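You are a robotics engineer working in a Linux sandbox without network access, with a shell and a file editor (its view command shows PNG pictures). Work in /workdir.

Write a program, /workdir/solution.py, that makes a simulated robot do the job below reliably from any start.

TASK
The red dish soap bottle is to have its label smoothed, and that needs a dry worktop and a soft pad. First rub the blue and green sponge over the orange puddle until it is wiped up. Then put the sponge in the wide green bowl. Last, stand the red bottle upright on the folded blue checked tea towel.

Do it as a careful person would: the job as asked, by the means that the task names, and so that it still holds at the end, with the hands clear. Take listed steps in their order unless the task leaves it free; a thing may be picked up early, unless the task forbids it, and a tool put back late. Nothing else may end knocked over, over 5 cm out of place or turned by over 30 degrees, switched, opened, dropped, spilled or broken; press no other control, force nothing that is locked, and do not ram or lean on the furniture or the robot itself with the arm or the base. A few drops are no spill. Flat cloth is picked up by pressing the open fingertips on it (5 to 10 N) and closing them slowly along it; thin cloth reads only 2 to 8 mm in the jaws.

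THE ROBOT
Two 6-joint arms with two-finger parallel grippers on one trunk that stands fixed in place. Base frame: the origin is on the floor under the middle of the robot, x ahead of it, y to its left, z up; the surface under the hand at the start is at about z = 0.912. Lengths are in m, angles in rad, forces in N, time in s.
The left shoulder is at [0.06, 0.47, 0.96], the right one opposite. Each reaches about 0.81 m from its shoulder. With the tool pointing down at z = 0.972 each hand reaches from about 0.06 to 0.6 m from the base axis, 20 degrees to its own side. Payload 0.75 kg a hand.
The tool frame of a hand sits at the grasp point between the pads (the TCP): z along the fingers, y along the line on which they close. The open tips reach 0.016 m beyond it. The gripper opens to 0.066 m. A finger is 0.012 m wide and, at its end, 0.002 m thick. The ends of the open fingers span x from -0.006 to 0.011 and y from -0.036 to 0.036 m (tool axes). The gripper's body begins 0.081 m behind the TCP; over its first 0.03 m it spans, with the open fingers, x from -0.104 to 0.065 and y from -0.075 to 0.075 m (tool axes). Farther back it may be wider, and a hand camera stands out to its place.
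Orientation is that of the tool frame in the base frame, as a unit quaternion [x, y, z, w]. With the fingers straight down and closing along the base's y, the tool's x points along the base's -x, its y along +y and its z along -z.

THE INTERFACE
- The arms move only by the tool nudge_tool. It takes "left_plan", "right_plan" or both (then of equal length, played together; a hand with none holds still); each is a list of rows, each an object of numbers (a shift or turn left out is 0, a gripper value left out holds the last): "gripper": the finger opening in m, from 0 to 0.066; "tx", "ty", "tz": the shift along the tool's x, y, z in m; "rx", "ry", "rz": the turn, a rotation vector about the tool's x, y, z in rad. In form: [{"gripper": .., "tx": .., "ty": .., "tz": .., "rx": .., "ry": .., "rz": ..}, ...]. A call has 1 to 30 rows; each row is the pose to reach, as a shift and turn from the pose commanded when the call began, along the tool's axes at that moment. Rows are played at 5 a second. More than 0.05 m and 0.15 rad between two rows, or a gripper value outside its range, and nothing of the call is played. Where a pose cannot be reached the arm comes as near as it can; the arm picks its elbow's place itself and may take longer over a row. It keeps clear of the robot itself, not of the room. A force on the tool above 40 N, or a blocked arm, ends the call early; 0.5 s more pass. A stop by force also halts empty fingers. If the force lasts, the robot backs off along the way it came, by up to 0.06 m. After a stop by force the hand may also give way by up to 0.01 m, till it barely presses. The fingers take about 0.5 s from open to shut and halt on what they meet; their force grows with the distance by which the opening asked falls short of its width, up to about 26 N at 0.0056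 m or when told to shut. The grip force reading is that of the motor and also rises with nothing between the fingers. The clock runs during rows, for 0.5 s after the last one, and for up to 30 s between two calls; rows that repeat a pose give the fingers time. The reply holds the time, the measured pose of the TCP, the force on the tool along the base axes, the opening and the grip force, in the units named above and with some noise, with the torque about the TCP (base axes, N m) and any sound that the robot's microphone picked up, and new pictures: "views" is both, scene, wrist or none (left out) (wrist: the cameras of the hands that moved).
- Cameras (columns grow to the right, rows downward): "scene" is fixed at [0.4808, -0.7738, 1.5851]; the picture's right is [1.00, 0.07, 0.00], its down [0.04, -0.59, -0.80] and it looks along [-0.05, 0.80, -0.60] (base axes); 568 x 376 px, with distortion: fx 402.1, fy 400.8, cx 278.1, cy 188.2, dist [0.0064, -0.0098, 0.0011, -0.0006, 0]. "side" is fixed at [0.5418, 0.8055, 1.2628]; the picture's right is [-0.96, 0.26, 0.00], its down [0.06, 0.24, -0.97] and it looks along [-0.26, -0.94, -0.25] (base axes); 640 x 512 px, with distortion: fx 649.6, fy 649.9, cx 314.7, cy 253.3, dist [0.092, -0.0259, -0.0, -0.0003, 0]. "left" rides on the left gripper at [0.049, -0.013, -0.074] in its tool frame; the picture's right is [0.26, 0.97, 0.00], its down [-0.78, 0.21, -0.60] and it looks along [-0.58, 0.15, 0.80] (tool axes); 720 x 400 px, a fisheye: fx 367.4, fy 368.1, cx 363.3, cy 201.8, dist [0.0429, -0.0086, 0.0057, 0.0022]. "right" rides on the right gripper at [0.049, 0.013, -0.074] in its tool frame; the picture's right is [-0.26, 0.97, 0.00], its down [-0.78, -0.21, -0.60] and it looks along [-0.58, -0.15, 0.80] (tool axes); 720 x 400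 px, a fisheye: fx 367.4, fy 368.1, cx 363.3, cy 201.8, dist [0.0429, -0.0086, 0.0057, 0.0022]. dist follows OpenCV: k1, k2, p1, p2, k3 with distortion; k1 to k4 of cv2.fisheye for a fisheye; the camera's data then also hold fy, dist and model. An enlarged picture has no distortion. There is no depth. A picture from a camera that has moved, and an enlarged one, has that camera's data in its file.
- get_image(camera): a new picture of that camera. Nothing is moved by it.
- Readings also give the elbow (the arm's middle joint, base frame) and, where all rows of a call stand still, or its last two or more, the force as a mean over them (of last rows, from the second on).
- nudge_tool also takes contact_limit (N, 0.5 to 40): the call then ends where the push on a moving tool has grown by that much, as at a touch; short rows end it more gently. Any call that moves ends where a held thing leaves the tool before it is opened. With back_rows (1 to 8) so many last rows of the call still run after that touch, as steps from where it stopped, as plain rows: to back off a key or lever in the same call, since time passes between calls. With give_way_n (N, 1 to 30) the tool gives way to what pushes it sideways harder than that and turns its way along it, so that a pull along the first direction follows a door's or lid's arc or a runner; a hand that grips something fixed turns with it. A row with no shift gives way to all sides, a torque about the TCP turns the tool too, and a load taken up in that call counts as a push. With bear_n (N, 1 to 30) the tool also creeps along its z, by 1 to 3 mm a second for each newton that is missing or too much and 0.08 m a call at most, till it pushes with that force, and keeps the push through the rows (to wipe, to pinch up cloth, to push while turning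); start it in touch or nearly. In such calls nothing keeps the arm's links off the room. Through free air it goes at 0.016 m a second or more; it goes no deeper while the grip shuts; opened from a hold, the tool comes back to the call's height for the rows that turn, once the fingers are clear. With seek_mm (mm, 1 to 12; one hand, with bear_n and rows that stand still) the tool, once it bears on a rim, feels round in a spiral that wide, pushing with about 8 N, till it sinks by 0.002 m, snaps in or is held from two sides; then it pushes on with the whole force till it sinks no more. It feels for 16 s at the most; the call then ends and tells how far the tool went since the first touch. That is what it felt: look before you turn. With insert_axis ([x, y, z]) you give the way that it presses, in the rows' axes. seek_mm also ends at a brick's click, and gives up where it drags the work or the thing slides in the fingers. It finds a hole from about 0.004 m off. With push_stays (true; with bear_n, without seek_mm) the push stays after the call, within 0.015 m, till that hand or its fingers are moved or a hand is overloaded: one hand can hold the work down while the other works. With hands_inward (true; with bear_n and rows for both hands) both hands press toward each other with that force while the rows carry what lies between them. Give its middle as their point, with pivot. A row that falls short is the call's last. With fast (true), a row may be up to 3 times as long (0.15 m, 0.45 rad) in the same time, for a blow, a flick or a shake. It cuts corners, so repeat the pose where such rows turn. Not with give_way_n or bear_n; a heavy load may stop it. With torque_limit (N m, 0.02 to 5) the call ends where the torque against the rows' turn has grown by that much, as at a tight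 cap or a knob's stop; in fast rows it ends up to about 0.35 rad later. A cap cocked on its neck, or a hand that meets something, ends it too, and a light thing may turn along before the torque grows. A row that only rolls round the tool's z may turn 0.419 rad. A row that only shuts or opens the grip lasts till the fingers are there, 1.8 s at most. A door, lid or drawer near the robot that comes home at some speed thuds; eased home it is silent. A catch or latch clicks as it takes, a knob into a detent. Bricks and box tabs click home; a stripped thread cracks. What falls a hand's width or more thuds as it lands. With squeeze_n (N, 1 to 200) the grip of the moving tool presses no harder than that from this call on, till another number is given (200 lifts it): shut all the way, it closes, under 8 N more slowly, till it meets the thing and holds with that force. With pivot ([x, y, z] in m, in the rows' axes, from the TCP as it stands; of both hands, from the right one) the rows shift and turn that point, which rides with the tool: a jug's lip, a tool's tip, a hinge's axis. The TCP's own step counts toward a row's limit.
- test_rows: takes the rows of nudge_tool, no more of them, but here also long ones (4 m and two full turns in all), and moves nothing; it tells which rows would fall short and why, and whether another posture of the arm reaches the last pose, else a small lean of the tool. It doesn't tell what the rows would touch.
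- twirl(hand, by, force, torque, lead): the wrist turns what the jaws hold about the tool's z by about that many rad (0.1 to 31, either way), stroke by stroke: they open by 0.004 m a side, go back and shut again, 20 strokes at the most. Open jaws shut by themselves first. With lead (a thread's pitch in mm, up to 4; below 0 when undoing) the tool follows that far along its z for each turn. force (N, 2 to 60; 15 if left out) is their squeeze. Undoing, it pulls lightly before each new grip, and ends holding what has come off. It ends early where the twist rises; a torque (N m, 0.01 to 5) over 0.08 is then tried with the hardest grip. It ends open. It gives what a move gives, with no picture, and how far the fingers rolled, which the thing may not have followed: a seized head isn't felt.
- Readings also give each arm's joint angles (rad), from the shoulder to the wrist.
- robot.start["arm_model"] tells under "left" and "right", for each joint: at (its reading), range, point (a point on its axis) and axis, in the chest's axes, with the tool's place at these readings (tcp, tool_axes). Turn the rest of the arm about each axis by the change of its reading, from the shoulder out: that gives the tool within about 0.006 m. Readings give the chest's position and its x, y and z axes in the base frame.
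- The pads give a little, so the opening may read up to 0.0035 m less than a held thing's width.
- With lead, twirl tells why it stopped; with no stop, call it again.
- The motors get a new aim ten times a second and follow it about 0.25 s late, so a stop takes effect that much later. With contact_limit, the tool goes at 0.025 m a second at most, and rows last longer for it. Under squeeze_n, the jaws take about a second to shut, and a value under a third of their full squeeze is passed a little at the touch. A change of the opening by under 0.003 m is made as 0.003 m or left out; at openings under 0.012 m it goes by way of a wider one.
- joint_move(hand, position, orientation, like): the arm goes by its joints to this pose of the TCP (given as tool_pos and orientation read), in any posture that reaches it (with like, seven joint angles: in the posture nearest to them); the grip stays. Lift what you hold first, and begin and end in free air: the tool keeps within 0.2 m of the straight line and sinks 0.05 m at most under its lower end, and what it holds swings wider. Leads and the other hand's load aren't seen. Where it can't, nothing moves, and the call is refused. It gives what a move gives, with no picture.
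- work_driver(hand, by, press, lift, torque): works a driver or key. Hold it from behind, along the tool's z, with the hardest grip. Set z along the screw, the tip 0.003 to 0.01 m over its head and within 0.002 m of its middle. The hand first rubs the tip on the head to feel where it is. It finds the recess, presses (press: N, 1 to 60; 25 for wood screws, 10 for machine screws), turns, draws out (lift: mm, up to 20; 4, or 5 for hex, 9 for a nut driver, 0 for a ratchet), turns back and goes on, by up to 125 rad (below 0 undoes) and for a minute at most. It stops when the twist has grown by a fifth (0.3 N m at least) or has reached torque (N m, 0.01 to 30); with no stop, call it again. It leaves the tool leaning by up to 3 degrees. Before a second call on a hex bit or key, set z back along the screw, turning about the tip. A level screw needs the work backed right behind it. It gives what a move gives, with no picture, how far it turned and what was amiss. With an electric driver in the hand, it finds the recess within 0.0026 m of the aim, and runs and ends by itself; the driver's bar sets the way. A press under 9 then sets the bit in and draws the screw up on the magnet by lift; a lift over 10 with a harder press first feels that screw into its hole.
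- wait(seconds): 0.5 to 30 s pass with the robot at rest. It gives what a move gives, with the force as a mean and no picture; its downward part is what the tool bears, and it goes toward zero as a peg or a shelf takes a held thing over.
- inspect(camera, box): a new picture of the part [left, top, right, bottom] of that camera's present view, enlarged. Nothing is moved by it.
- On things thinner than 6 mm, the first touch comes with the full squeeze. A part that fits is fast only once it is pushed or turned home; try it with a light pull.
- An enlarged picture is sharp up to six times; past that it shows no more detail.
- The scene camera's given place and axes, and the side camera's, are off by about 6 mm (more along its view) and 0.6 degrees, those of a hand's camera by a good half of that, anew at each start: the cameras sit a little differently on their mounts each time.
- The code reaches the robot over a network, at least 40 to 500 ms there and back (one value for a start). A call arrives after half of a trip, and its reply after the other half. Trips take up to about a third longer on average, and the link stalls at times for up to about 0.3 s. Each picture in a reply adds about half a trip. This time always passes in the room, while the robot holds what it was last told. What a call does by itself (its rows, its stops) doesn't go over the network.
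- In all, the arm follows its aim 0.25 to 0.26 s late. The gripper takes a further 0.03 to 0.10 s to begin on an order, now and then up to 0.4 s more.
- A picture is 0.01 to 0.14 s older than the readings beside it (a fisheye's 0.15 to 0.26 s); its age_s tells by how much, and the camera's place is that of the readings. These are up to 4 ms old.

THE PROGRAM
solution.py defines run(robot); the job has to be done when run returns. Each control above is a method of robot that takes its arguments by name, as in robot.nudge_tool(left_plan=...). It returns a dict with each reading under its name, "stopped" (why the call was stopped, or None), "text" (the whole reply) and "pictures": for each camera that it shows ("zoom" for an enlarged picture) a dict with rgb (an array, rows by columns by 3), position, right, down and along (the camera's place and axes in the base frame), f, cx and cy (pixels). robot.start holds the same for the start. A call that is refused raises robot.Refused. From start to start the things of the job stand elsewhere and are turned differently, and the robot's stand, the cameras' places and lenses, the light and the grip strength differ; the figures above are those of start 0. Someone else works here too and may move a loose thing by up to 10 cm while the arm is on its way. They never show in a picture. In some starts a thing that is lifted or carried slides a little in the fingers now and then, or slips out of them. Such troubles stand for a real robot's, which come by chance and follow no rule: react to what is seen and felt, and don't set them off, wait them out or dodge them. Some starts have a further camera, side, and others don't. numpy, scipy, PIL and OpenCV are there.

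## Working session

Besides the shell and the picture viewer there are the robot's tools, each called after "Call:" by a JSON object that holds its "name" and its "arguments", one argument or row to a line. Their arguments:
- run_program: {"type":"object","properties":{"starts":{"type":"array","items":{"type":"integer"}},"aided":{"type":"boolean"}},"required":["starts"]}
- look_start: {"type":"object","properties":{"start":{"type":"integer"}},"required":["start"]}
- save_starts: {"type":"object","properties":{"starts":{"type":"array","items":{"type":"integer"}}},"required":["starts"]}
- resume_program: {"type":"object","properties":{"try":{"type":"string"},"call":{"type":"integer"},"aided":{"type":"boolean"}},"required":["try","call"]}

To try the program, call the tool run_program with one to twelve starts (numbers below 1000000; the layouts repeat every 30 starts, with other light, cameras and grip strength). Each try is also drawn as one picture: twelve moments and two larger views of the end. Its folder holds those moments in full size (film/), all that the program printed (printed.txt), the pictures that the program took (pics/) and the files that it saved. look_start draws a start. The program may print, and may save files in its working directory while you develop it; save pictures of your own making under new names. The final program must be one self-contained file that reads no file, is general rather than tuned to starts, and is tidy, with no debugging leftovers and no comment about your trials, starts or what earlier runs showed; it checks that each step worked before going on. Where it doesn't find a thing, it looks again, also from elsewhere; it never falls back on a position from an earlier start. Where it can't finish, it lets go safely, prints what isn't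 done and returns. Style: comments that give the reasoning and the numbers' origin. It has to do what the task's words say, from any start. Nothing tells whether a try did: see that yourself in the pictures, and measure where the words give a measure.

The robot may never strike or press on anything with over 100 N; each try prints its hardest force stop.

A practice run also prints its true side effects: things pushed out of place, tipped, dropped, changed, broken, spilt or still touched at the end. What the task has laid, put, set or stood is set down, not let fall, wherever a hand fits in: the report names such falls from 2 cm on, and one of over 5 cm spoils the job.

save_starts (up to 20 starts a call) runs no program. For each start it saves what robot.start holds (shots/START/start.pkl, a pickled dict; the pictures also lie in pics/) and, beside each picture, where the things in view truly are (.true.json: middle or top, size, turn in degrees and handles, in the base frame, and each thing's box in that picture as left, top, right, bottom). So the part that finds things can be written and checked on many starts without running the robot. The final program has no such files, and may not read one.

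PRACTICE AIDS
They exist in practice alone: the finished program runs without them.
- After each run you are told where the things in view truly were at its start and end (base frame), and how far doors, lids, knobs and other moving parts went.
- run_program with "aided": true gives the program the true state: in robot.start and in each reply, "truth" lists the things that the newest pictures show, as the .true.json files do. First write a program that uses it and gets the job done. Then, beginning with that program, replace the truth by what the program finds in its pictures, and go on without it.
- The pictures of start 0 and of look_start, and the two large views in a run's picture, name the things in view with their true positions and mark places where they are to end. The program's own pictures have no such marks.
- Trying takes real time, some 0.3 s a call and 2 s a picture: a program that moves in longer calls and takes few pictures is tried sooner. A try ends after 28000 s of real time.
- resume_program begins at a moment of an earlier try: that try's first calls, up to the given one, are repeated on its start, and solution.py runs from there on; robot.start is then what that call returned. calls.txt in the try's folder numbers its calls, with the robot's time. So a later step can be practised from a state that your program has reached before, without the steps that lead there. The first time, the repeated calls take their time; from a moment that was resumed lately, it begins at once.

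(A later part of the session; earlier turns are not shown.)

```bash
cd /workdir && sed -n 330,774p dev/src/d_task.py
```

```text
            # Of two equals, the hand keeps to the one that it is turned to.
            cost += 0.2 * np.linalg.norm(to_vector(self.right.axes.T @ poses[0][1]))
            if cost < least:
                best, least = grasp, cost
        if best is None:
            raise Setback("the sponge is out of reach")
        print('grasp', best, least)  #D
        return best

    def pick_sponge(self):
        """Steer the open fingers round the sponge by the hand's camera, and check how they sit."""
        arm = self.right
        self.locate_bottle()
        self.locate_bowl()
        sponge = self.locate("sponge", lambda view: find_sponge(view, self.bowl), 0.7)
        grasp = self.choose_grasp(sponge)
        for _ in range(3):
            self.travel(arm, *self.sponge_pose(sponge, grasp, *self.HOVER[0]))
            view = self.view(arm.side)
            guesses = [sponge, find_sponge(view, self.bowl)]
            sponge = max((refine_sponge(view, guess) for guess in guesses if guess), key=lambda thing: thing.fit)
            tell('sponge first', sponge); show('sponge', view, [sponge.put(PAD_BODY), sponge.put(SPONGE_BODY)])  #D
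            if sponge.fit < 0.6:
                raise Setback("the sponge isn't where it was")
            # In another posture the hand errs otherwise, so a longer way calls for a new search.
            grasp = self.choose_grasp(sponge)
            if np.linalg.norm(self.sponge_pose(sponge, grasp, *self.HOVER[0])[0] - arm.position) < 0.03:
                break
        for stage in self.HOVER[1:] + self.HOVER[-1:] * 3:
            self.move(arm, *self.sponge_pose(sponge, grasp, *stage), step=0.015)
            view = self.view(arm.side)
            sponge = refine_sponge(view, sponge)
            miss = self.sponge_pose(sponge, grasp, *stage)[0] - arm.position
            tell(f'sponge {stage[1]} miss {(miss * 1000).round(1)}', sponge); show('sponge', view, [sponge.put(PAD_BODY), sponge.put(SPONGE_BODY)])  #D
            if sponge.fit < 0.55:
                raise Setback("the sponge isn't where it was")
            if stage is self.HOVER[-1] and np.linalg.norm(miss) < 0.004:
                break
        entry = [self.sponge_pose(sponge, grasp, *stage) for stage in self.ENTRY]
        self.drive(arm, arm.through(entry, 0.003, spin=0.04), hold=2)
        view = self.view(arm.side)
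        shoved = sponge.place + sponge.axes @ turn("z", grasp.flip) @ [0.0, grasp.side * self.ENTRY[-1][0], 0.0]
        inside = refine_sponge(view, Thing(shoved, sponge.yaw, lean=sponge.lean))
        tell(f'sponge in {(inside.put(0.027 * UP) - arm.position) @ arm.axes}', inside); show('sponge', view, [inside.put(PAD_BODY), inside.put(SPONGE_BODY)])  #D
        # A finger that has come down on the sponge's edge dents and tips it.
        if inside.fit < 0.7 or np.linalg.norm(inside.lean - sponge.lean) > 0.08 or apart(inside.place, shoved) > 0.012:
            self.move(arm, arm.position + 0.05 * UP, step=0.012)
            raise Setback("the fingers didn't come round the sponge")
        arm.grip(self.SPONGE_GRIP)
        self.holder, self.held = arm, "sponge"
        self.load = (inside.put(SPONGE_BODY) - arm.position) @ arm.axes
        self.sponge_tilt = float(np.arccos(-arm.axes[2, 2]))
        self.sponge_height = arm.position[2] - inside.place[2] + self.SAG
        self.move(arm, arm.position + self.SPONGE_LIFT * UP, step=0.009, within=0.005)

    def put_down_sponge(self, floor):
        """Let the sponge go on a floor `floor` m over the worktop, and feel that it stays behind.

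        It is too soft for its touch to be felt through the joints' friction, so this goes by height.
        It fills the open fingers and may wedge in them as it springs back. It is loose only while
        they open, so it gets some room to slide down then, and a little more at each new try.
        """
        arm = self.right
        place, axes = at_height(arm.position, self.sponge_height + floor), arm.axes
        self.holder = self.held = None
        for room in (0.007, 0.016, 0.023, 0.03):
            self.move(arm, place + room * UP, axes, step=0.008, within=0.004)
            arm.grip(OPEN)
            # From here the fingers close above a sponge that has stayed behind, even if it leans.
            self.move(arm, place + 0.039 * UP, axes, step=0.008, within=0.006)
            arm.grip(self.SPONGE_GRIP)
            if arm.squeeze < self.SPONGE_FELT:
                return self.release(arm)
        self.holder, self.held = arm, "sponge"
        raise Setback("the sponge sticks in the fingers")

    def wiping_lanes(self, dirt, height):
        """The hand's axes and a path on which the sponge passes over all of `dirt`, both ways."""
        arm, middle = self.right, dirt.mean(axis=0)
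        steps = np.arange(-0.09, 0.091, 0.0075)
        best = None
        for swing in np.radians([0, -20, 20, -40, 40, -60, 60]):
            heading = arm.heading_to(middle) + swing
            frame, axes = turn("z", heading), tool_axes(heading, self.sponge_tilt)
            grid = at_height(middle, height) + box(steps, steps, [0.0]) @ frame.T
            poses = [(point, axes) for point in grid]
            free = grid[(self.gaps(arm, poses) > 0.018) & [arm.reaches(*pose) for pose in poses]]
            if not len(free):
                continue
            # The sponge presses hardest near the fingers: count dirt that they can't get close to.
            offsets = abs((dirt[:, None] - free[None]) @ frame)[..., :2] / [SPONGE_L / 2, SPONGE_W / 2]
            cost = np.maximum(offsets.max(axis=2).min(axis=1) - 0.3, 0).mean() + 0.02 * abs(swing)
            if best is None or cost < best[0]:
                best = cost, frame, axes, free
            if cost < 0.02:
                break
        if best is None:
            raise Setback("there is no room to wipe")
        _, frame, axes, free = best
        local = (dirt - middle) @ frame
        low, high = local.min(axis=0)[:2], local.max(axis=0)[:2]
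        corners = []
        for way in (0, 1):
            # Strokes overshoot by 1.5 cm; lanes are less than half the sponge's width apart.
            lanes = np.linspace(low[1 - way], high[1 - way], int(np.ceil((high - low)[1 - way] / 0.025)) + 1)
            ends = [low[way] - 0.015, high[way] + 0.015]
            for k, lane in enumerate(lanes):
                corners += [np.roll([end, lane], way) for end in (ends[::-1] if k % 2 else ends)]
        strokes = [np.linspace(a, b, int(np.linalg.norm(b - a) / 0.015) + 2)[:-1] for a, b in zip(corners, corners[1:])]
        path = at_height(middle, height) + np.vstack(strokes + corners[-1:]) @ frame[:, :2].T
        # Points that come too near the bottle or the bowl give way to the nearest free ones.
        distances = np.linalg.norm(path[:, None] - free[None], axis=2)
        print('lanes', np.degrees(bearing(frame[:, 0])), best[0], len(path), distances.min(axis=1).max())  #D
        return axes, np.where(distances.min(axis=1, keepdims=True) > 0.0055, free[distances.argmin(axis=1)], path)

    def rub(self, dirt, depth):
        """Rub with the hand `depth` m under the height at which the sponge just lies on the worktop.

        The foam is the spring: pressing by force would sink it till the fingertips scrape.
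        """
        arm = self.right
        axes, path = self.wiping_lanes(dirt, self.sponge_height - depth)
        self.travel(arm, at_height(path[0], self.sponge_height + self.SPONGE_LIFT), axes, step=0.02, within=0.008)
        self.move(arm, path[0], axes, step=0.007)
        self.drive(arm, arm.through([(point, axes) for point in path[1:]], 0.02), hold=2)
        self.view('left'); self.view('right')  #D
        self.move(arm, at_height(arm.position, self.sponge_height + self.SPONGE_LIFT), axes, step=0.01, within=0.006)

    def dirt_left(self, warmth):
        """The worktop points at the puddle's place that are warmer in colour than the rest."""
        arm = self.right
        heading = arm.heading_to(self.puddle.place)
        aside = at_height(self.puddle.place, self.sponge_height + self.SPONGE_LIFT) - 0.13 * level(heading)
        self.travel(arm, aside, tool_axes(heading, self.sponge_tilt), step=0.02, within=0.008)
        steps = np.arange(-0.1, 0.101, 0.002)
        points = self.puddle.place + box(steps, steps, [0.0])
        beyond = beyond_hull(hull_of(self.puddle.points[:, :2]), points[:, :2])
        seen, dirty = np.zeros(len(points), bool), np.zeros(len(points), bool)

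        def blurred(values):
            """Over 14 mm, which evens out the worktop's speckle."""
            return cv2.blur(values.reshape(len(steps), -1).astype(np.float32), (7, 7)).ravel()

        for swing in (0.0, -0.3, 0.3):
            self.stand_back(self.left, swing)
            for camera in self.fixed + ["left"]:
                view = self.view(camera)
                clear = view.sees(points)
                for body in (self.bottle.put(BOTTLE_BODY), self.bowl.put(BOWL_BODY), arm.put(self.load)):
                    clear &= ~view.covers(body, points, 0.012)
                warm = view.read(view.warmth, view.project(points)[None])[0]
                if (clear & (beyond > 0.015)).sum() < 500:
                    continue
                warm = blurred((warm - np.median(warm[clear & (beyond > 0.015)])) * clear)
                # Rubbing smears the puddle by up to 2 cm.
                seen, dirty = seen | clear, dirty | (clear & (beyond < 0.02) & (warm > warmth))
                print('dirt', camera, clear[beyond < 0].mean(), warm[beyond < 0.02].max()); show('dirt', view, [self.puddle.points])  #D
            if seen[beyond < 0].mean() > 0.97:
                break
        # What no camera could see counts as still wet.
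        return points[dirty | (~seen & (beyond < -0.005))]

    def wipe(self):
        if self.held != "sponge":
            self.pick_sponge()
        dirt = self.puddle.points
        # Each round presses harder; the fingertips' corners start 10 mm up. A faint tint that
        # outlasts several rounds is no liquid but light thrown back by the bottle.
        for depth, warmth in ((0.003, 0.07), (0.005, 0.09), (0.007, 0.13), (0.008, 0.2)):
            self.locate_bottle()
            self.locate_bowl()
            self.rub(dirt, depth)
            dirt = self.dirt_left(warmth)
            if not len(dirt):
                return
        raise Setback("some of the puddle is still there")

    def sponge_in_bowl(self):
        """Whether the sponge's blue sides show in the bowl's well."""
        steps = np.arange(-0.06, 0.061, 0.002)
        points = at_height(self.bowl.place, 0.025) + box(steps, steps, [0.0])
        for camera in self.fixed + list(self.arms):
            view = self.view(camera)
            blue = view.read(view.blue, view.project(points)[None])[0] * view.sees(points)
            print('blue in bowl', camera, blue.sum() * 0.002 ** 2); show('inbowl', view, [points])  #D
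            # A fifth of the sponge's short side.
            if blue.sum() * 0.002 ** 2 > 0.2 * SPONGE_W * SPONGE_H:
                return True
        return False

    def bowl_pose(self, lift):
        """The hand's pose with the sponge `lift` m over the bowl's floor, as central as it reaches."""
        arm = self.right
        heading = arm.heading_to(self.bowl.place)
        for short, more in sorted(itertools.product(np.arange(0, 0.041, 0.005), np.radians(np.arange(0, 21, 2))),
                                  key=lambda option: option[0] / 0.005 + option[1] / np.radians(3)):
            position = at_height(self.bowl.place, self.sponge_height + BOWL_FLOOR) - short * level(heading)
            axes = tool_axes(heading, self.sponge_tilt + more)
            if arm.reaches(position + 0.03 * UP, axes):
                return position + lift * UP, axes
        raise Setback("the bowl is out of reach")

    def stow_sponge(self):
        arm = self.right
        self.locate_bowl()
        if self.held != "sponge":
            if self.sponge_in_bowl():
                return
            self.pick_sponge()
        self.locate_bottle()
        # With 1.5 cm to spare over the rim, the sponge clears the bowl even if that is moved meanwhile.
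        over = BOWL_H + 0.015
        self.move(arm, at_height(arm.position, self.sponge_height + over), step=0.012, within=0.006)
        for _ in range(3):
            aimed = self.bowl
            position, axes = self.bowl_pose(over - BOWL_FLOOR)
            self.travel(arm, position - 0.04 * level(arm.heading_to(position)), axes, step=0.015)
            self.locate_bowl()
            if apart(aimed.place, self.bowl.place) < 0.015:
                break
        self.view('right')  #D
        self.move(arm, *self.bowl_pose(0.02), step=0.012, within=0.008)
        self.view('right')  #D
        self.put_down_sponge(BOWL_FLOOR)
        self.stand_back(arm)
        self.locate_bowl()
        if not self.sponge_in_bowl():
            raise Setback("the sponge isn't in the bowl")

    # ----- The bottle --------------------------------------------------------------------------
    def carry_costs(self, arm, starts, goals):
        """For each start and goal, what it costs the arm to carry the bottle so: 1, and the risks."""
        ends = starts[:, None] - arm.shoulder, goals[None] - arm.shoulder
        r0, r1 = (np.hypot(end[..., 0], end[..., 1]) for end in ends)
        a0, a1 = (np.arctan2(end[..., 1], end[..., 0]) for end in ends)
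        inward = r1 < r0 - Plan.CELL
        bowl = self.bowl.place - arm.shoulder
        arc = [(r0 + share * (r1 - r0), a0 + share * (a1 - a0)) for share in np.linspace(0, 1, 7)]
        gaps = np.array([np.hypot(r * np.cos(a) - bowl[0], r * np.sin(a) - bowl[1]) for r, a in arc])
        gaps -= BOWL_R + BOTTLE[0, 1]
        # What is to spare of the reach, of the shoulder's strength, and of the room beside the
        # bowl (1 cm, unless it stood nearer). The last 3.5 cm of each cost up to half a carry more.
        spare = np.array([self.CAP_REACH - np.maximum(r0, r1), np.where(inward, self.strong - r0, 1.0),
                          gaps.min(axis=0) - np.minimum(0.01, gaps[0] - 0.002)])
        cost = 1 + np.linalg.norm(ends[1] - ends[0], axis=2) + 0.5 * np.maximum(1 - spare / 0.035, 0).sum(axis=0)
        return np.where((spare.min(axis=0) < 0) | (r1 < self.CAP_NEAREST), np.inf, cost)

    def plan_carry(self, arms, start):
        """Which of the arms takes the bottle, and whither: to the towel's middle, or on its way.

        Far out, an arm can swing the bottle round and push it farther, but not draw it in. The
        shoulders are so far apart that one arm's swing brings it nearer to the other's.
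        """
        # Between bottle, towel, puddle and bowl there is worktop, and nothing else on it. The
        # foot has to stand wholly on the towel or wholly beside it, with 2.5 cm for errors.
        corners = np.array([thing.place[:2] for thing in (self.bottle, self.towel, self.puddle, self.bowl)])
        grid = box(Plan.X[::2], Plan.Y[::2], [TABLE])
        depth = towel_depth(self.towel, grid) / (BOTTLE[0, 1] + 0.025)
        between = beyond_hull(hull_of(corners), grid[:, :2]) < 0.015
        places = np.vstack([self.towel.place, grid[(depth > 1) | (between & (depth < -1))]])
        onward = np.minimum(*(self.carry_costs(arm, places, places) for arm in self.arms.values()))
        remaining = np.r_[0.0, np.full(len(places) - 1, np.inf)]
        for _ in range(3):
            remaining = np.minimum(remaining, (onward + remaining).min(axis=1))
        totals = np.vstack([self.carry_costs(arm, at_height(start, 0)[None], places) + remaining for arm in arms])
        if not np.isfinite(totals.min()):
            raise Setback("the bottle can't be brought to the towel")
        which, place = np.unravel_index(totals.argmin(), totals.shape)
        print('plan', arms[which].side, start[:2], '->', places[place][:2], f'{totals.min():.2f} r {apart(start, arms[which].shoulder):.3f} -> {apart(places[place], arms[which].shoulder):.3f}')  #D
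        return arms[which], places[place]

    def cap_pose(self, arm, bottle, back):
        """The hand's pose `back` m short of the cap, square to the bottle."""
        cap = bottle.put(self.CAP_HOLD * UP)
        radius, heading = arm.polar(cap)
        back = min(back, radius - self.LEVEL_NEAREST)
        axes = from_vector([*bottle.lean, 0.0]) @ tool_axes(heading, self.CAP_TILT)
        # The cap is taken 3 mm deeper than the TCP, well clear of the fingers' ends.
        return cap + (0.003 - back) * level(heading), axes

    def sight_cap(self, arm, bottle, search=False):
        """The bottle by the hand's camera, starting from where it is thought to be."""
        view = self.view(arm.side, past_bottle=False)
        guesses = [bottle, find_bottle(view, np.linspace(-0.02, 0.02, 5)) if search else None]
        # With its posture, the hand's error changes by up to 6 degrees: 2 cm at the cap.
        shifts = sorted(box([-0.012, 0, 0.012], np.linspace(-0.024, 0.024, 5), [0]), key=np.linalg.norm)[1:]
        guesses += [Thing(bottle.place + arm.axes @ shift, bottle.yaw, lean=bottle.lean) for shift in shifts]
        best = None
        for guess in filter(None, guesses):
            found = refine_bottle(view, guess)
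            best = found if best is None or found.fit > best.fit else best
            if best.fit > 0.65:
                break
        tell('cap', best); show('bottle', view, [best.put(p) for p in BOTTLE_PIECES])  #D
        # Against a bright wall the white cap has no edge, which halves the fit.
        if best.fit < 0.4 or apart(best.put(CAP_LOW * UP), self.bottle.place) > 0.06:
            raise Setback("the bottle isn't where it was")
        return best

    def face_bottle(self, arm):
        """Bring the hand before the bottle, far enough off to search for it."""
        position, _ = self.cap_pose(arm, self.bottle, 0.15)
        self.travel(arm, position, tool_axes(arm.heading_to(position), self.STEEP))
        return self.sight_cap(arm, self.bottle, search=True)

    def pick_bottle(self, arm):
        """Take the bottle by its cap: that is round, and the bottle hangs upright from it."""
        bottle = self.face_bottle(arm)
        # Hand and fixed camera mostly agree within 2 cm. If not, the bottle may have been moved,
        # and the fixed camera needs the arm out of its way to tell.
        if apart(bottle.put(CAP_LOW * UP), self.bottle.place) > 0.022:
            self.stand_back(arm)
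            self.locate_bottle()
            bottle = self.face_bottle(arm)
        arm.swing(*self.cap_pose(arm, bottle, 0.13))
        for back in (0.09, 0.04, 0.0, 0.0, 0.0, 0.0, 0.0):
            self.move(arm, *self.cap_pose(arm, bottle, back), step=0.015)
            bottle = self.sight_cap(arm, bottle)
            position, axes = self.cap_pose(arm, bottle, back)
            miss = position - arm.position
            print(f'   back {back} miss {(miss @ axes * 1000).round(1)}')  #D
            if back == 0 and max(abs(miss @ axes[:, :2])) < 0.002 and np.linalg.norm(miss) < 0.005:
                break
        arm.grip(0.0)
        if not self.on_cap(arm):
            raise Setback("the fingers missed the cap")
        # A level hand's reading is up to 3 cm off, and the way is planned in the cameras' terms.
        print('gripped')  #D
        self.cap_error = arm.polar(arm.position) - arm.polar(self.bottle.place)
        print('cap error', self.cap_error)  #D
        self.holder, self.held = arm, "bottle"
        self.load = (bottle.put(BOTTLE_BODY) - arm.position) @ arm.axes
        self.cap_height, self.cap_axes = arm.position[2] - TABLE, turn("z", -arm.heading_to(arm.position)) @ arm.axes

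    @staticmethod
    def on_cap(arm):
        """On the cap the opening reads 26.5 mm; on the nozzle above it, 11 mm less."""
        return 1.5 * CAP_R < arm.opening < 2.2 * CAP_R

    def held_at(self, arm):
        """The held bottle's distance and heading from the shoulder, as the fixed cameras would see it."""
        return arm.polar(arm.position) - self.cap_error

    def haul(self, arm, radius, heading, lift):
        """Take the bottle along an arc round the shoulder, on which no joint has to turn back."""
        start = np.r_[self.held_at(arm), arm.position[2] - TABLE]
        end = np.array([radius, heading, self.cap_height + lift])
        # Rows of 14 mm along the worktop, or 7 mm up or down.
        count = 1 + int(np.linalg.norm((end - start) * [1, radius, 2]) / 0.014)
        poses = []
        for radius, heading, height in np.linspace(start, end, count + 1)[1:] + np.r_[self.cap_error, 0.0]:
            position = at_height(arm.shoulder + radius * level(heading), height)
            axes = turn("z", heading) @ self.cap_axes
            poses.append((arm.by_elbow(position, axes) if start[0] > self.strong else position, axes))
        self.drive(arm, poses, hold=2)

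    def carry_bottle(self, arm, goal):
        """Lift the bottle and carry it in short legs, after each of which height and grip are checked.

        If it slips, it lands with its nozzle still between the fingers, and no call stops for that.
        Dragged on by its nozzle, it topples after 5 cm (13 degrees): a leg is half of that at most.
        """
        start, end = self.held_at(arm), arm.polar(goal)
        arm.band = arm.LADEN
        self.drive(arm, [(arm.position, arm.axes)], hold=1)
        if end[0] < start[0] - 0.01 and arm.position[2] < TABLE + self.cap_height + 0.01:
            # Rising at this slant is the shoulder's work alone, and so shows whether it is up to it.
            start[0] -= 0.35 * self.BOTTLE_LIFT
        length = np.linalg.norm((end - start) * [1, max(start[0], end[0])])
        for point in np.linspace(start, end, 2 + int(length / 0.025)):
            for _ in range(3):
                self.haul(arm, *point, self.BOTTLE_LIFT)
                if not self.on_cap(arm):
                    raise Setback("the bottle has slid in the fingers")
                sag = TABLE + self.cap_height + self.BOTTLE_LIFT - arm.position[2]
                if abs(sag) < 0.005:
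                    break
            if sag > 0.01:
                self.strong = min(self.strong, self.held_at(arm)[0] - 0.015)
                raise Setback("the arm can't bear the bottle so far out")

    def leave_fold(self, arm):
        """On the towel's edge the bottle would topple: carry it back till its foot is 2 cm clear."""
        way = np.linspace(self.held_at(arm), arm.polar(self.bottle.place), 40)
        places = np.array([at_height(arm.shoulder + radius * level(heading), 0) for radius, heading in way])
        clear = abs(towel_depth(self.towel, places)) > BOTTLE[0, 1] + 0.02
        footing = places[clear.argmax() if clear.any() else -1]
        if apart(footing, places[0]) > 0.01:
            self.carry_bottle(arm, footing)

    def put_down_bottle(self, arm):
        """Lower the bottle till the hand bears on it with 5 N, and let go."""
        # Caught by its nozzle, it hangs that much lower, if it doesn't stand already.
        standing = TABLE + self.cap_height + (0.0 if self.on_cap(arm) else BOTTLE_H - CAP_HIGH)
        if arm.position[2] > standing + 0.016:
            self.haul(arm, *self.held_at(arm), standing + 0.013 - TABLE - self.cap_height)
        for _ in range(3):
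            before = arm.position[2]
            self.drive(arm, [(arm.position, arm.axes)], hold=9, bear_n=5, insert_axis=(-UP @ arm.axes).tolist())
            if arm.position[2] < standing + TOWEL_H + 0.005 or before - arm.position[2] < 0.003:
                break
        self.bottle = Thing(at_height(arm.position, 0))
        self.release(arm)

    def stand_bottle(self):
        for _ in range(6):
            self.locate_bottle()
            self.locate_towel()
            # So near the middle, the foot is 2.5 cm or more from any edge.
            if apart(self.bottle.place, self.towel.place) < TOWEL_W / 2 - BOTTLE[0, 1] - 0.025:
                return
            self.locate_bowl()
            arm, _ = self.plan_carry([self.left, self.right], self.bottle.place)
            self.pick_bottle(arm)
            place = self.bottle.place
            for _ in range(3):
                _, place = self.plan_carry([arm], place)
                self.carry_bottle(arm, place)
                # The towel may have been moved meanwhile.
                aimed = self.towel
                self.locate_towel()
                if apart(aimed.place, self.towel.place) < max(aimed.error, self.towel.error):
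                    break
            self.put_down_bottle(arm)
            self.stand_back(arm)
        raise Setback("the bottle doesn't stand on the towel")


def run(robot):
    job = Job(robot)
    steps = {"finding the puddle": job.survey, "wiping up the puddle": job.wipe,
             "putting the sponge in the bowl": job.stow_sponge, "standing the bottle on the towel": job.stand_bottle}
    for name in list(steps):
        print('=====', name)  #D
        try:
            job.attempt(steps[name])
            del steps[name]
        except Setback as error:
            try:
                job.recover()
            except (Setback, robot.Refused) as further:
                print(f"The hands couldn't be cleared: {further}.")
            print(f"Not done ({error}): {'; '.join(steps)}.")
            return
    print("Done: the puddle is wiped up, the sponge is in the bowl, and the bottle stands on the towel.")
```

```bash
cd /workdir && cat dev/src/c_arm.py; head -c 1500 runs/040_start271840/calls.txt
```

```text
# ---------------------------------------------------------------------------------------------
# The arms
# ---------------------------------------------------------------------------------------------
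def tool_axes(heading, tilt):
    """Fingers tilted from straight down toward `heading`, closing level, the camera below them."""
    along = level(heading) * np.sin(tilt) - UP * np.cos(tilt)
    closing = level(heading + np.pi / 2)
    return np.c_[np.cross(closing, along), closing, along]


def beam(a, b, radius):
    across = unit(np.cross(b - a, [0.01, 0.0, 1.0]))
    third = unit(np.cross(b - a, across))
    return np.array([end + radius * (i * across + j * third) for end in (a, b) for i in (-1, 1) for j in (-1, 1)])


# The corners of a finger's end and the slopes of its edges per metre back from it, in tool axes
# with y counted outward from the pad: the camera side, the far side, and the outer edge.
TIP_NEAR, TIP_FAR = np.array([0.0078, 0.0, 0.016]), np.array([-0.0025, 0.0, 0.016])
EDGE_NEAR, EDGE_FAR = np.array([0.172, 0.131, -1.0]), np.array([-0.364, 0.101, -1.0])
EDGE_OUTER = np.array([0.172, 0.535, -1.0])
FINGER = np.vstack([TIP_NEAR, TIP_FAR, TIP_NEAR + [0, 0.002, 0], TIP_FAR + [0, 0.002, 0],
                    TIP_NEAR + 0.066 * EDGE_NEAR, TIP_FAR + 0.066 * EDGE_FAR,
                    box([-0.02, 0.02], [0.039], [-0.05]), box([-0.02, 0.02], [0.008, 0.036], [-0.075])])
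# The rail, the motor block with the wrist, the mount on the far side, and the camera.
HAND_PARTS = [box([-0.025, 0.025], [-0.075, 0.075], [-0.075, -0.10]),
              box([-0.04, 0.025], [-0.03, 0.03], [-0.10, -0.22]),
              box([-0.11, -0.04], [-0.028, 0.028], [-0.085, -0.135]),
              box([0.025, 0.066], [-0.028, 0.028], [-0.066, -0.092])]


def fingers(opening):
    return [(FINGER + [0, opening / 2, 0]) * [1, side, 1] for side in (-1, 1)]


def hand_points(opening):
    """Points spread over the hand, in tool axes, for clearances."""
    blends = np.linspace(0, 1, 7)[:, None, None, None]
    points = np.vstack([(blends * part[:, None] + (1 - blends) * part[None]).reshape(-1, 3)
                        for part in fingers(opening) + HAND_PARTS])
    return points[np.unique(np.round(points / 0.008), axis=0, return_index=True)[1]]


def camera_offset(view):
    """How far a hand's camera sits from its given place, from the open fingers' edges in `view`.

    `view` has its pose in tool axes. The camera sits on its mount only to within some millimetres,
    which is as much as the play between the sponge and the open fingers.
    """
    edges = [(TIP_NEAR, TIP_FAR, 2), (TIP_FAR, TIP_FAR + 0.036 * EDGE_FAR, 5),
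             (TIP_NEAR + [0, 0.001, 0], TIP_NEAR + [0, 0.001, 0] + 0.036 * EDGE_OUTER, 5),
             (TIP_NEAR + 0.008 * EDGE_NEAR, TIP_NEAR + 0.04 * EDGE_NEAR, 3)]
    points, ways = [], []
    for side in (-1, 1):
        for start, end, pieces in edges:
            t = (np.arange(8 * pieces)[:, None] + 0.5) / (8 * pieces)
            points.append((start + (end - start) * t + [0, OPEN / 2, 0]) * [1, side, 1])
            ways.append(np.tile((end - start) * [1, side, 1], (len(t), 1)))
    points, ways = np.vstack(points), np.vstack(ways)
    tangent = unit(view.project(points + 0.01 * ways) - view.project(points))
    offset = np.zeros(3)
    for blur, span, steps in ((2.0, 0.011, 23), (1.2, 0.0015, 9), (1.2, 0.0004, 5)):
        image = cv2.GaussianBlur(np.log(view.rgb.astype(np.float32) + 12), (0, 0), blur)
        tries = offset + box(*[np.linspace(-span, span, steps)] * 3)
        uv = view.project((points - tries[:, None]).reshape(-1, 3)).reshape(len(tries), -1, 2)
        slope = (view.read(cv2.Sobel(image, cv2.CV_32F, 0, 1, scale=blur / 8), uv) * tangent[:, :1]
                 - view.read(cv2.Sobel(image, cv2.CV_32F, 1, 0, scale=blur / 8), uv) * tangent[:, 1:])
        # Averaging along short pieces cancels the worktop's speckle; strong edges are capped.
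        strength = np.linalg.norm(slope.reshape(len(tries), -1, 8, 3).mean(axis=2), axis=2)
        offset = tries[(strength / (strength + 0.12)).mean(axis=1).argmax()]
    return offset


class Arm:
    """One arm: its readings, its geometry, and moves that allow for its joints' friction."""

    # By how much the command leads the waist, the shoulder and the elbow (rad): as they turn
    # back or up, as they turn on or down, and at the most while they rest. Taken a little short
    # of what was measured, so that corrections don't overshoot.
    FREE = np.array([[-0.002, -0.011, -0.0085], [0.002, 0.011, 0.0085], [0.002, 0.011, 0.0085]])
    # The bottle's weight shifts and widens these dead bands.
    LADEN = np.array([[-0.002, -0.042, -0.014], [0.002, -0.003, 0.004], [0.002, -0.024, 0.0]])
    # The wrist stays 1 cm short of the stretched arm, and away from the waist's axis.
    FAR, NEAR = UPPER_ARM + FOREARM - 0.010, 0.10

    def __init__(self, robot, side):
        self.robot, self.side, self.shoulder = robot, side, SHOULDER[side]
        self.lag, self.band = np.zeros(3), self.FREE
        self.update(robot.start)
        picture = robot.start["pictures"][side]
        position, axes = View.given_pose(picture)
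        position, self.camera_axes = (position - self.position) @ self.axes, self.axes.T @ axes
        self.camera_position = position + camera_offset(View(picture, (position, self.camera_axes)))

    def update(self, reply):
        self.position = np.array(reply[self.side + "_tool_pos"], float)
        self.axes = Rotation.from_quat(reply[self.side + "_orientation"]).as_matrix()
        self.opening = reply[self.side + "_gripper_width"]
        self.squeeze = reply[self.side + "_grasp_force"]
        self.elbow = np.array(reply[self.side + "_elbow"], float)
        self.angles = [float(angle) for angle in reply[self.side + "_joint angles"]]

    def put(self, points):
        return self.position + points @ self.axes.T

    def camera_pose(self):
        return self.put(self.camera_position), self.axes @ self.camera_axes

    def bodies(self):
        """The arm as convex bodies in the base frame."""
        wrist = self.position - HAND * self.axes[:, 2]
        return ([self.put(part) for part in fingers(self.opening) + HAND_PARTS]
                + [beam(self.shoulder, self.elbow, 0.045), beam(self.elbow, wrist, 0.035)])

    def joints(self, position, axes):
        """Waist, shoulder and elbow angles for a tool pose, with the elbow up."""
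        w = position - HAND * axes[:, 2] - self.shoulder
        bend = np.arccos(np.clip((w @ w - UPPER_ARM ** 2 - FOREARM ** 2) / (2 * UPPER_ARM * FOREARM), -1, 1))
        rise = np.arctan2(w[2], np.hypot(w[0], w[1]))
        rise += np.arctan2(FOREARM * np.sin(bend), UPPER_ARM + FOREARM * np.cos(bend))
        return np.array([bearing(w), -rise, bend])

    def shifted(self, position, axes, change):
        """Where a tool pose goes if waist, shoulder and elbow turn by `change`."""
        def links(q):
            upper, fore = turn("z", q[0]) @ turn("y", q[1]), turn("z", q[0]) @ turn("y", q[1] + q[2])
            return UPPER_ARM * upper[:, 0] + FOREARM * fore[:, 0], fore

        q = self.joints(position, axes)
        (wrist, fore), (new_wrist, new_fore) = links(q), links(q + change)
        new_axes = new_fore @ fore.T @ axes
        return position + new_wrist - wrist + HAND * (new_axes - axes)[:, 2], new_axes

    def by_elbow(self, position, axes):
        """The position of that height and heading which is reached without raising the shoulder."""
        waist, dip, _ = self.joints(position, axes)
        dip = max(dip, self.joints(self.position, self.axes)[1])
        rise = position[2] - HAND * axes[2, 2] - self.shoulder[2]
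        reach = UPPER_ARM * np.cos(dip) + np.sqrt(max(0.0, FOREARM ** 2 - (rise + UPPER_ARM * np.sin(dip)) ** 2))
        return self.shoulder + reach * level(waist) + rise * UP + HAND * axes[:, 2]

    def reaches(self, position, axes, spare=0.0):
        w = position - HAND * axes[:, 2] - self.shoulder
        return np.linalg.norm(w) < self.FAR - spare and np.hypot(w[0], w[1]) > self.NEAR

    def is_level(self):
        return self.axes[2, 2] > -0.3

    def heading_to(self, point):
        return bearing(point - self.shoulder)

    def polar(self, point):
        """A point's distance and heading from the shoulder."""
        return np.array([apart(self.shoulder, point), self.heading_to(point)])

    def through(self, stops, step, spin=0.11):
        """Poses along straight ways from here through the stops, `step` m and `spin` rad apart at most."""
        poses = []
        for (p0, a0), (p1, a1) in zip([(self.position, self.axes)] + stops, stops):
            way = to_vector(a0.T @ a1)
            count = int(max(1, np.ceil(np.linalg.norm(p1 - p0) / step), np.ceil(np.linalg.norm(way) / spin)))
            poses += [(p0 + (p1 - p0) * k / count, a0 @ from_vector(way * k / count)) for k in range(1, count + 1)]
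        return poses

    def follow(self, poses, grip=None, hold=0, **options):
        """Run through tool poses, as they are to be read.

        Returns why it stopped early, or None, and the poses that are left then.
        Rows count from the commanded pose, which leads the reading by the joints' lag. Each row
        leads by the lag that the joints will have on their way to it.
        """
        poses = list(poses) + [poses[-1]] * hold
        low, high, resting = self.band
        for first in range(0, len(poses), 30):
            start_q = self.joints(self.position, self.axes)
            origin, origin_axes = self.shifted(self.position, self.axes, self.lag)
            rows, q, lag, needed = [], start_q, self.lag, np.minimum(self.lag, resting)
            for position, axes in poses[first:first + 30]:
                change = self.joints(position, axes) - q
                # A joint that is to turn by less than one count of its encoder is left alone.
                moves = abs(change) > 0.0015
                needed, q = np.where(moves, np.where(change < 0, low, high), needed), q + change * moves
                # The wide laden band is crossed in two rows, which keeps each within its limit.
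                lag = lag + np.clip(needed - lag, -np.ptp(self.FREE), np.ptp(self.FREE))
                aim, aim_axes = self.shifted(position, axes, lag)
                values = [*(aim - origin) @ origin_axes, *to_vector(origin_axes.T @ aim_axes)]
                rows.append(dict(zip(("tx", "ty", "tz", "rx", "ry", "rz"), map(float, values))))
            if grip is not None:
                rows[0]["gripper"] = grip
            reply = self.robot.nudge_tool(**{self.side + "_plan": rows}, **options)
            self.update(reply)
            trace(self, reply, poses[first:first + 30][-1], options)  #D
            # A joint that didn't budge has used up less of its dead band than was meant.
            turned = self.joints(self.position, self.axes) - start_q
            stuck = abs(turned) < 0.002
            print('JOINTS', self.side[0], int(self.band is self.LADEN), len(rows), int(bool(reply['stopped']) or 'bear_n' in options), *(np.r_[q, lag - self.lag, q - start_q, turned - q + start_q] * 1000).round(1))  #D
            self.lag = np.where(stuck, np.clip(lag + q - start_q - turned, low, high), lag)
            if reply["stopped"]:
                # A stop makes the measured pose the commanded one.
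                self.lag = np.zeros(3)
                row = re.search(r"row (\d+)", reply["stopped"])
                return reply["stopped"], poses[first + (int(row[1]) - 1 if row else 0):]
            # Friction and load account for 2 cm at most.
            if np.linalg.norm(self.position - position) > 0.035:
                return "it fell short", poses[first:]
        return None, []

    def swing(self, position, axes):
        """Go to a pose by the joints. Along a line, the arm stalls where its wrist is straight."""
        reply = self.robot.joint_move(hand=self.side, position=position.tolist(), like=self.angles,
                                      orientation=Rotation.from_matrix(axes).as_quat().tolist())
        self.update(reply)
        trace(self, reply, (position, axes), {'swing': 1})  #D
        self.lag = np.clip(self.joints(position, axes) - self.joints(self.position, self.axes), *self.band[:2])

    def grip(self, opening, **options):
        """Set the fingers, and give them time to get there."""
        self.follow([(self.position, self.axes)], grip=opening, hold=4, **options)
1 3.9 s nudge_tool
2 6.9 s nudge_tool
3 7.2 s get_image
4 7.9 s get_image
5 8.4 s get_image
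6 9.0 s get_image
7 9.5 s get_image
8 12.7 s nudge_tool
9 13.0 s get_image
10 16.7 s nudge_tool
11 17.0 s get_image
12 17.7 s get_image
13 18.2 s get_image
14 23.0 s nudge_tool
15 23.4 s get_image
16 25.8 s nudge_tool
17 26.1 s get_image
18 28.2 s nudge_tool
19 28.5 s get_image
20 34.7 s nudge_tool
21 35.0 s get_image
22 37.0 s nudge_tool
23 38.9 s nudge_tool
24 39.2 s get_image
25 39.9 s get_image
26 44.6 s nudge_tool
27 46.6 s nudge_tool
28 53.5 s nudge_tool
29 60.3 s nudge_tool
30 67.2 s nudge_tool
31 71.4 s nudge_tool
32 73.3 s nudge_tool
33 74.9 s nudge_tool
34 78.2 s nudge_tool
35 79.6 s nudge_tool
36 79.9 s get_image
37 80.4 s get_image
38 81.0 s get_image
39 81.5 s get_image
40 82.0 s get_image
41 84.5 s nudge_tool
42 89.3 s nudge_tool
43 89.6 s get_image
44 92.1 s nudge_tool
45 93.8 s nudge_tool
46 95.2 s nudge_tool
47 97.2 s nudge_tool
48 99.3 s nudge_tool
49 101.3 s nudge_tool
50 103.4 s nudge_tool
51 105.8 s nudge_tool
52 109.7 s nudge_tool
53 110.0 s get_image
54 110.5 s get_image
55 111.1 s get_image
56 111.7 s get_image
57 112.6 s get_image
58 116.6 s nudge_tool
59 116.9 s get_image
60 119.6 s joint_move
61 121.5 s nudge_tool
62 121.8 s get_image
63 124.1 s nudge_tool
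64 124.4 s get_image
65 126.5 s nudge_tool
66 126.8 s get_image
67 130.6 s nudge_tool
68 132.3 s nudge_tool
69 134.3 s nudge_tool
70 136.0 s nudge_tool
71 138.0 s nudge_tool
72 140.2 s nudge_tool
73 143.3 s
```

```bash
cd /workdir && awk '{printf "%s:%s:%s ", $1,$2,substr($4,1,5)} END{print ""}' runs/040_start271840/calls.txt | cut -c 900-3400; echo; ls runs/040_start271840/pics | grep png | tr '\n' ' ' | cut -c 1-2200; echo; cat dev/build.sh dev/log.sh dev/src/z_debug.py; cat dev/picks.py
```

```text
126.5:nudge 66:126.8:get_i 67:130.6:nudge 68:132.3:nudge 69:134.3:nudge 70:136.0:nudge 71:138.0:nudge 72:140.2:nudge 73:143.3:nudge 74:145.8:joint 75:146.1:get_i 76:150.1:nudge 77:150.4:get_i 78:151.1:get_i 79:151.8:get_i 80:155.3:nudge 81:155.6:get_i 82:158.2:joint 83:160.1:nudge 84:160.4:get_i 85:162.7:nudge 86:163.0:get_i 87:165.1:nudge 88:165.4:get_i 89:167.1:nudge 90:167.5:get_i 91:169.2:nudge 92:169.5:get_i 93:171.2:nudge 94:171.5:get_i 95:174.0:nudge 96:175.6:nudge 97:178.0:nudge 98:180.2:nudge 99:183.3:nudge 100:185.6:joint 101:186.0:get_i 102:189.3:nudge 103:189.7:get_i 104:190.3:get_i 105:191.1:get_i 106:194.5:nudge 107:194.9:get_i 108:197.5:joint 109:199.3:nudge 110:199.7:get_i 111:201.9:nudge 112:202.2:get_i 113:204.3:nudge 114:204.7:get_i 115:207.7:nudge 116:208.0:get_i 117:211.0:nudge 118:211.3:get_i 119:213.1:nudge 120:213.4:get_i 121:216.5:nudge 122:216.8:get_i 123:219.3:nudge 124:220.9:nudge 125:223.3:nudge 126:225.5:nudge 127:228.6:nudge 128:230.9:joint 129:231.2:get_i 130:234.6:nudge 131:234.9:get_i 132:235.6:get_i 133:236.3:get_i 134:239.8:nudge 135:240.1:get_i 136:242.7:joint 137:244.6:nudge 138:244.9:get_i 139:247.2:nudge 140:247.5:get_i 141:249.6:nudge 142:249.9:get_i 143:252.4:nudge 144:254.0:nudge 145:256.2:nudge 146:257.9:nudge 147:260.3:nudge 148:262.5:nudge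 149:265.5:nudge 150:267.9:joint 151:268.2:get_i 152:271.4:nudge 153:271.7:get_i 154:272.2:get_i 155:272.7:get_i 156:273.2:get_i 157:273.8:get_i 158:274.2:get_i 159:274.8:get_i 160:275.3:get_i 161:277.7:nudge 162:279.9:nudge 163:280.2:get_i 164:280.8:get_i 165:281.3:get_i 166:281.8:get_i 167:285.0:nudge 168:288.1:nudge 169:288.4:get_i 170:288.9:get_i 171:289.4:get_i 172:289.9:get_i 173:290.4:get_i 174:292.8:nudge 175:295.1:nudge 176:295.4:get_i 177:295.9:get_i 178:296.4:get_i 179:296.9:get_i 180:297.4:get_i 181:297.9:get_i 182:298.5:get_i 183:299.0:get_i 184:301.4:nudge 185:303.6:nudge 186:304.0:get_i 187:304.5:get_i 188:305.0:get_i 189:305.5:get_i 190:308.7:nudge 191:311.8:nudge 192:312.1:get_i 193:312.6:get_i 194:313.1:get_i 195:313.6:get_i 196:314.1:get_i 197:316.6:nudge 198:318.8:nudge 199:319.1:get_i 200:319.6:get_i 201:320.1:get_i 202:320.7:get_i 203:321.2:get_i 204:321.7:get_i 205:322.2:get_i 206:322.7:get_i 207:325.1:nudge 208:327.4:nudge 209:327.7:get_i 210:328.2:get_i 211:328.7:get_i 212:329.2:get_i 213:332.4:nudge 214:335.5:nudge 215:335.8:get_i 216:336.3:get_i 217:336.9:get_i 218:337.4:get_i 219:337.9:get_i 220:340.3:nudge 221:342.5:nudge 222:342.8:get_i 223:343.3:g

000_left.png 000_right.png 000_scene.png 000_side.png 004_scene.png 005_scene.png 006_scene.png 007_scene.png 008_side.png 010_right.png 013_scene.png 014_scene.png 015_scene.png 017_right.png 020_right.png 022_right.png 026_right.png 029_scene.png 030_scene.png 047_scene.png 048_side.png 049_left.png 050_scene.png 051_scene.png 055_scene.png 068_scene.png 069_scene.png 070_scene.png 071_scene.png 072_scene.png 074_right.png 078_right.png 080_right.png 083_right.png 094_scene.png 096_scene.png 097_scene.png 098_scene.png 100_left.png 104_left.png 106_left.png 108_left.png 110_left.png 113_left.png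 115_left.png 123_scene.png 125_scene.png 126_scene.png 127_scene.png 129_left.png 132_left.png 135_left.png 137_left.png 139_left.png 141_left.png 144_left.png 146_left.png 154_scene.png 156_scene.png 157_scene.png 158_scene.png 160_left.png 163_left.png 165_left.png 168_left.png 178_scene.png 180_scene.png 181_side.png 182_left.png 183_right.png 184_scene.png 185_side.png 186_left.png 187_right.png 190_scene.png 191_side.png 192_left.png 193_right.png 196_scene.png 197_side.png 198_left.png 199_right.png 200_scene.png 203_scene.png 204_side.png 205_left.png 206_right.png 207_scene.png 208_side.png 209_left.png 210_right.png 213_scene.png 214_side.png 215_left.png 216_right.png 219_scene.png 220_side.png 221_left.png 222_right.png 223_scene.png 226_scene.png 227_side.png 228_left.png 229_right.png 230_scene.png 231_side.png 232_left.png 233_right.png 236_scene.png 237_side.png 238_left.png 239_right.png 242_scene.png 243_side.png 244_left.png 245_right.png 246_scene.png 249_scene.png 250_side.png 251_left.png 252_right.png 253_scene.png 254_side.png 255_left.png 256_right.png 259_scene.png 260_side.png 261_left.png 262_right.png 265_scene.png 266_side.png 267_left.png 268_right.png 269_scene.png 272_scene.png 273_side.png 274_left.png 275_right.png 276_scene.png 277_side.png 278_left.png 279_right.png 282_scene.png 283_side.png 284_left.png 285_right.png 288_scene.png 289_side.png 290_left.png 291_right.png 292_scene.png 295_scene.png 296_side.png 297_left.png 298_right.png 299_scene.png 300_side.png 301_left.png 302_right.png 305_scene.png 306_side.png 307_left.png 30

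#!/bin/bash
# build.sh [final]: join the sources; "final" drops the debug lines.
cd /workdir
if [ "$1" = final ]; then cat dev/src/[a-d]_*.py | grep -v '#D$' > solution.py
else cat dev/src/[a-d]_*.py dev/src/z_debug.py > solution.py; fi
python3 -m py_compile solution.py && rm -rf __pycache__ && wc -l solution.py
#!/bin/bash
# log.sh RUN_START [from-pattern] [to-pattern]: compact log (Q=1 keeps joint angles)
f=$(ls -d /workdir/runs/${1%_*}_start${1#*_})/log.txt
q='s/ q \[[^]]*\]//'; [ -n "$Q" ] && q='s/xxxx//'
grep -v 'stops so far\|^JOINTS\|^TEXT' $f | sed -n "/${2:-.}/,/${3:-NEVERMATCH}/p" | sed -E 's/ +/ /g; s/\[ /[/g; s/ \]/]/g; s/ rot \[[^]]*\]//; '"$q"'; s/; the commanded pose is now the measured one//; s/ \(the readings are from after the stop\)//; s/ \((right|left) hand\)//; s/the force on the tool passed its limit/FORCE/; s/ yaw 0.0 lean \[0. 0.\]//; s/ lean \[0. 0.\]//' | cut -c1-${W:-200}


VERBOSE = False
np.set_printoptions(precision=4, suppress=True, linewidth=220)
def trace(arm, reply, goal, options):
    e = arm.position - goal[0]
    print(f"  [{reply['time']:.1f} {arm.side[0]}] p {arm.position} err {(e*1000).round(1)} rot {np.degrees(to_vector(arm.axes @ goal[1].T)).round(1)} F {reply[arm.side+'_wrist_force']} w {arm.opening} g {reply[arm.side+'_grasp_force']} q {np.round(reply[arm.side+'_joint angles'],2)[[0,1,3,4,5,6]]} {reply['stopped'] or ''} { {k: v for k, v in options.items() if k != 'insert_axis'} or ''}")
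    extra = [l for l in reply['text'].split('\n') if not l.startswith(('left', 'right', 'time', 'chest', 'stopped', 'stops so'))]
    if np.linalg.norm(e) > 0.03: print('TEXT', reply['text'].replace('\n', ' | '))
    if extra: print('     ', ' | '.join(extra)[:300])
def show(name, view, bodies):
    im = view.rgb[:, :, ::-1].copy()
    for b in bodies:
        h = hull_of(view.flat(b)); h2 = np.roll(h, -1, 0)
        uv = view.pixels((h[:, None] + (h2 - h)[:, None] * np.linspace(0, 1, 8)[:, None]).reshape(-1, 2))
        cv2.polylines(im, [np.clip(uv * 16, -3e4, 3e4).astype(np.int32)], True, (0, 255, 255), 1, cv2.LINE_AA, 4)
    show.n = getattr(show, 'n', 0) + 1
    cv2.imwrite(f'dbg_{show.n:02d}_{name}.jpg', im, [1, 92])
def tell(name, t):
    print(name, None if t is None else f'{t.place} yaw {np.degrees(t.yaw):.1f} lean {np.degrees(t.lean).round(1)} fit {t.fit:.2f}')
import builtins
def print(*args):
    text = ' '.join(map(str, args))
    with open('log.txt', 'a') as f: f.write(text + '\n')
    if text.startswith(('Setback', 'Done', 'Not done', 'The hands', 'NOT', 'DONE')): builtins.print(text[:200])
import re,glob,sys,numpy as np
rows=[]
for d in sorted(sum((glob.glob(f'/workdir/runs/{p}_start*') for p in sys.argv[1:]),[])):
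    L=[l for l in open(d+'/log.txt') if not l.startswith(('JOINTS','TEXT','red')) and 'stops so far' not in l]
    for i,l in enumerate(L):
        if not l.startswith('gripped'): continue
        miss=next(x for x in L[i::-1] if ' back ' in x); cap=next(x for x in L[i::-1] if x.startswith('cap ['))
        g=L[i-1]; n=0; res='ok'; plan=''
        for x in L[i+1:]:
            if x.startswith('plan') and not plan: plan=x
            if x.startswith('Setback'): res=x[20:36]; break
            if x.startswith('  [') :
                w=float(re.search(r' w (\S+)',x)[1])
                if w>0.05: break
                if w<0.02: res='slip'; 
                else: n+=1
                if res=='slip': res=f'SLIP w={w} at call {n}'; break
        lean=re.search(r'lean \[(.*?)\]',cap)[1]
        print(d.split('/')[-1].replace('start',''),plan.split()[1][0],plan.split(' r ')[1].strip(),'miss',re.search(r'\[(.*)\]',miss)[1],'| lean',lean,'| w',re.search(r' w (\S+) g (\S+)',g).groups(),res)
```

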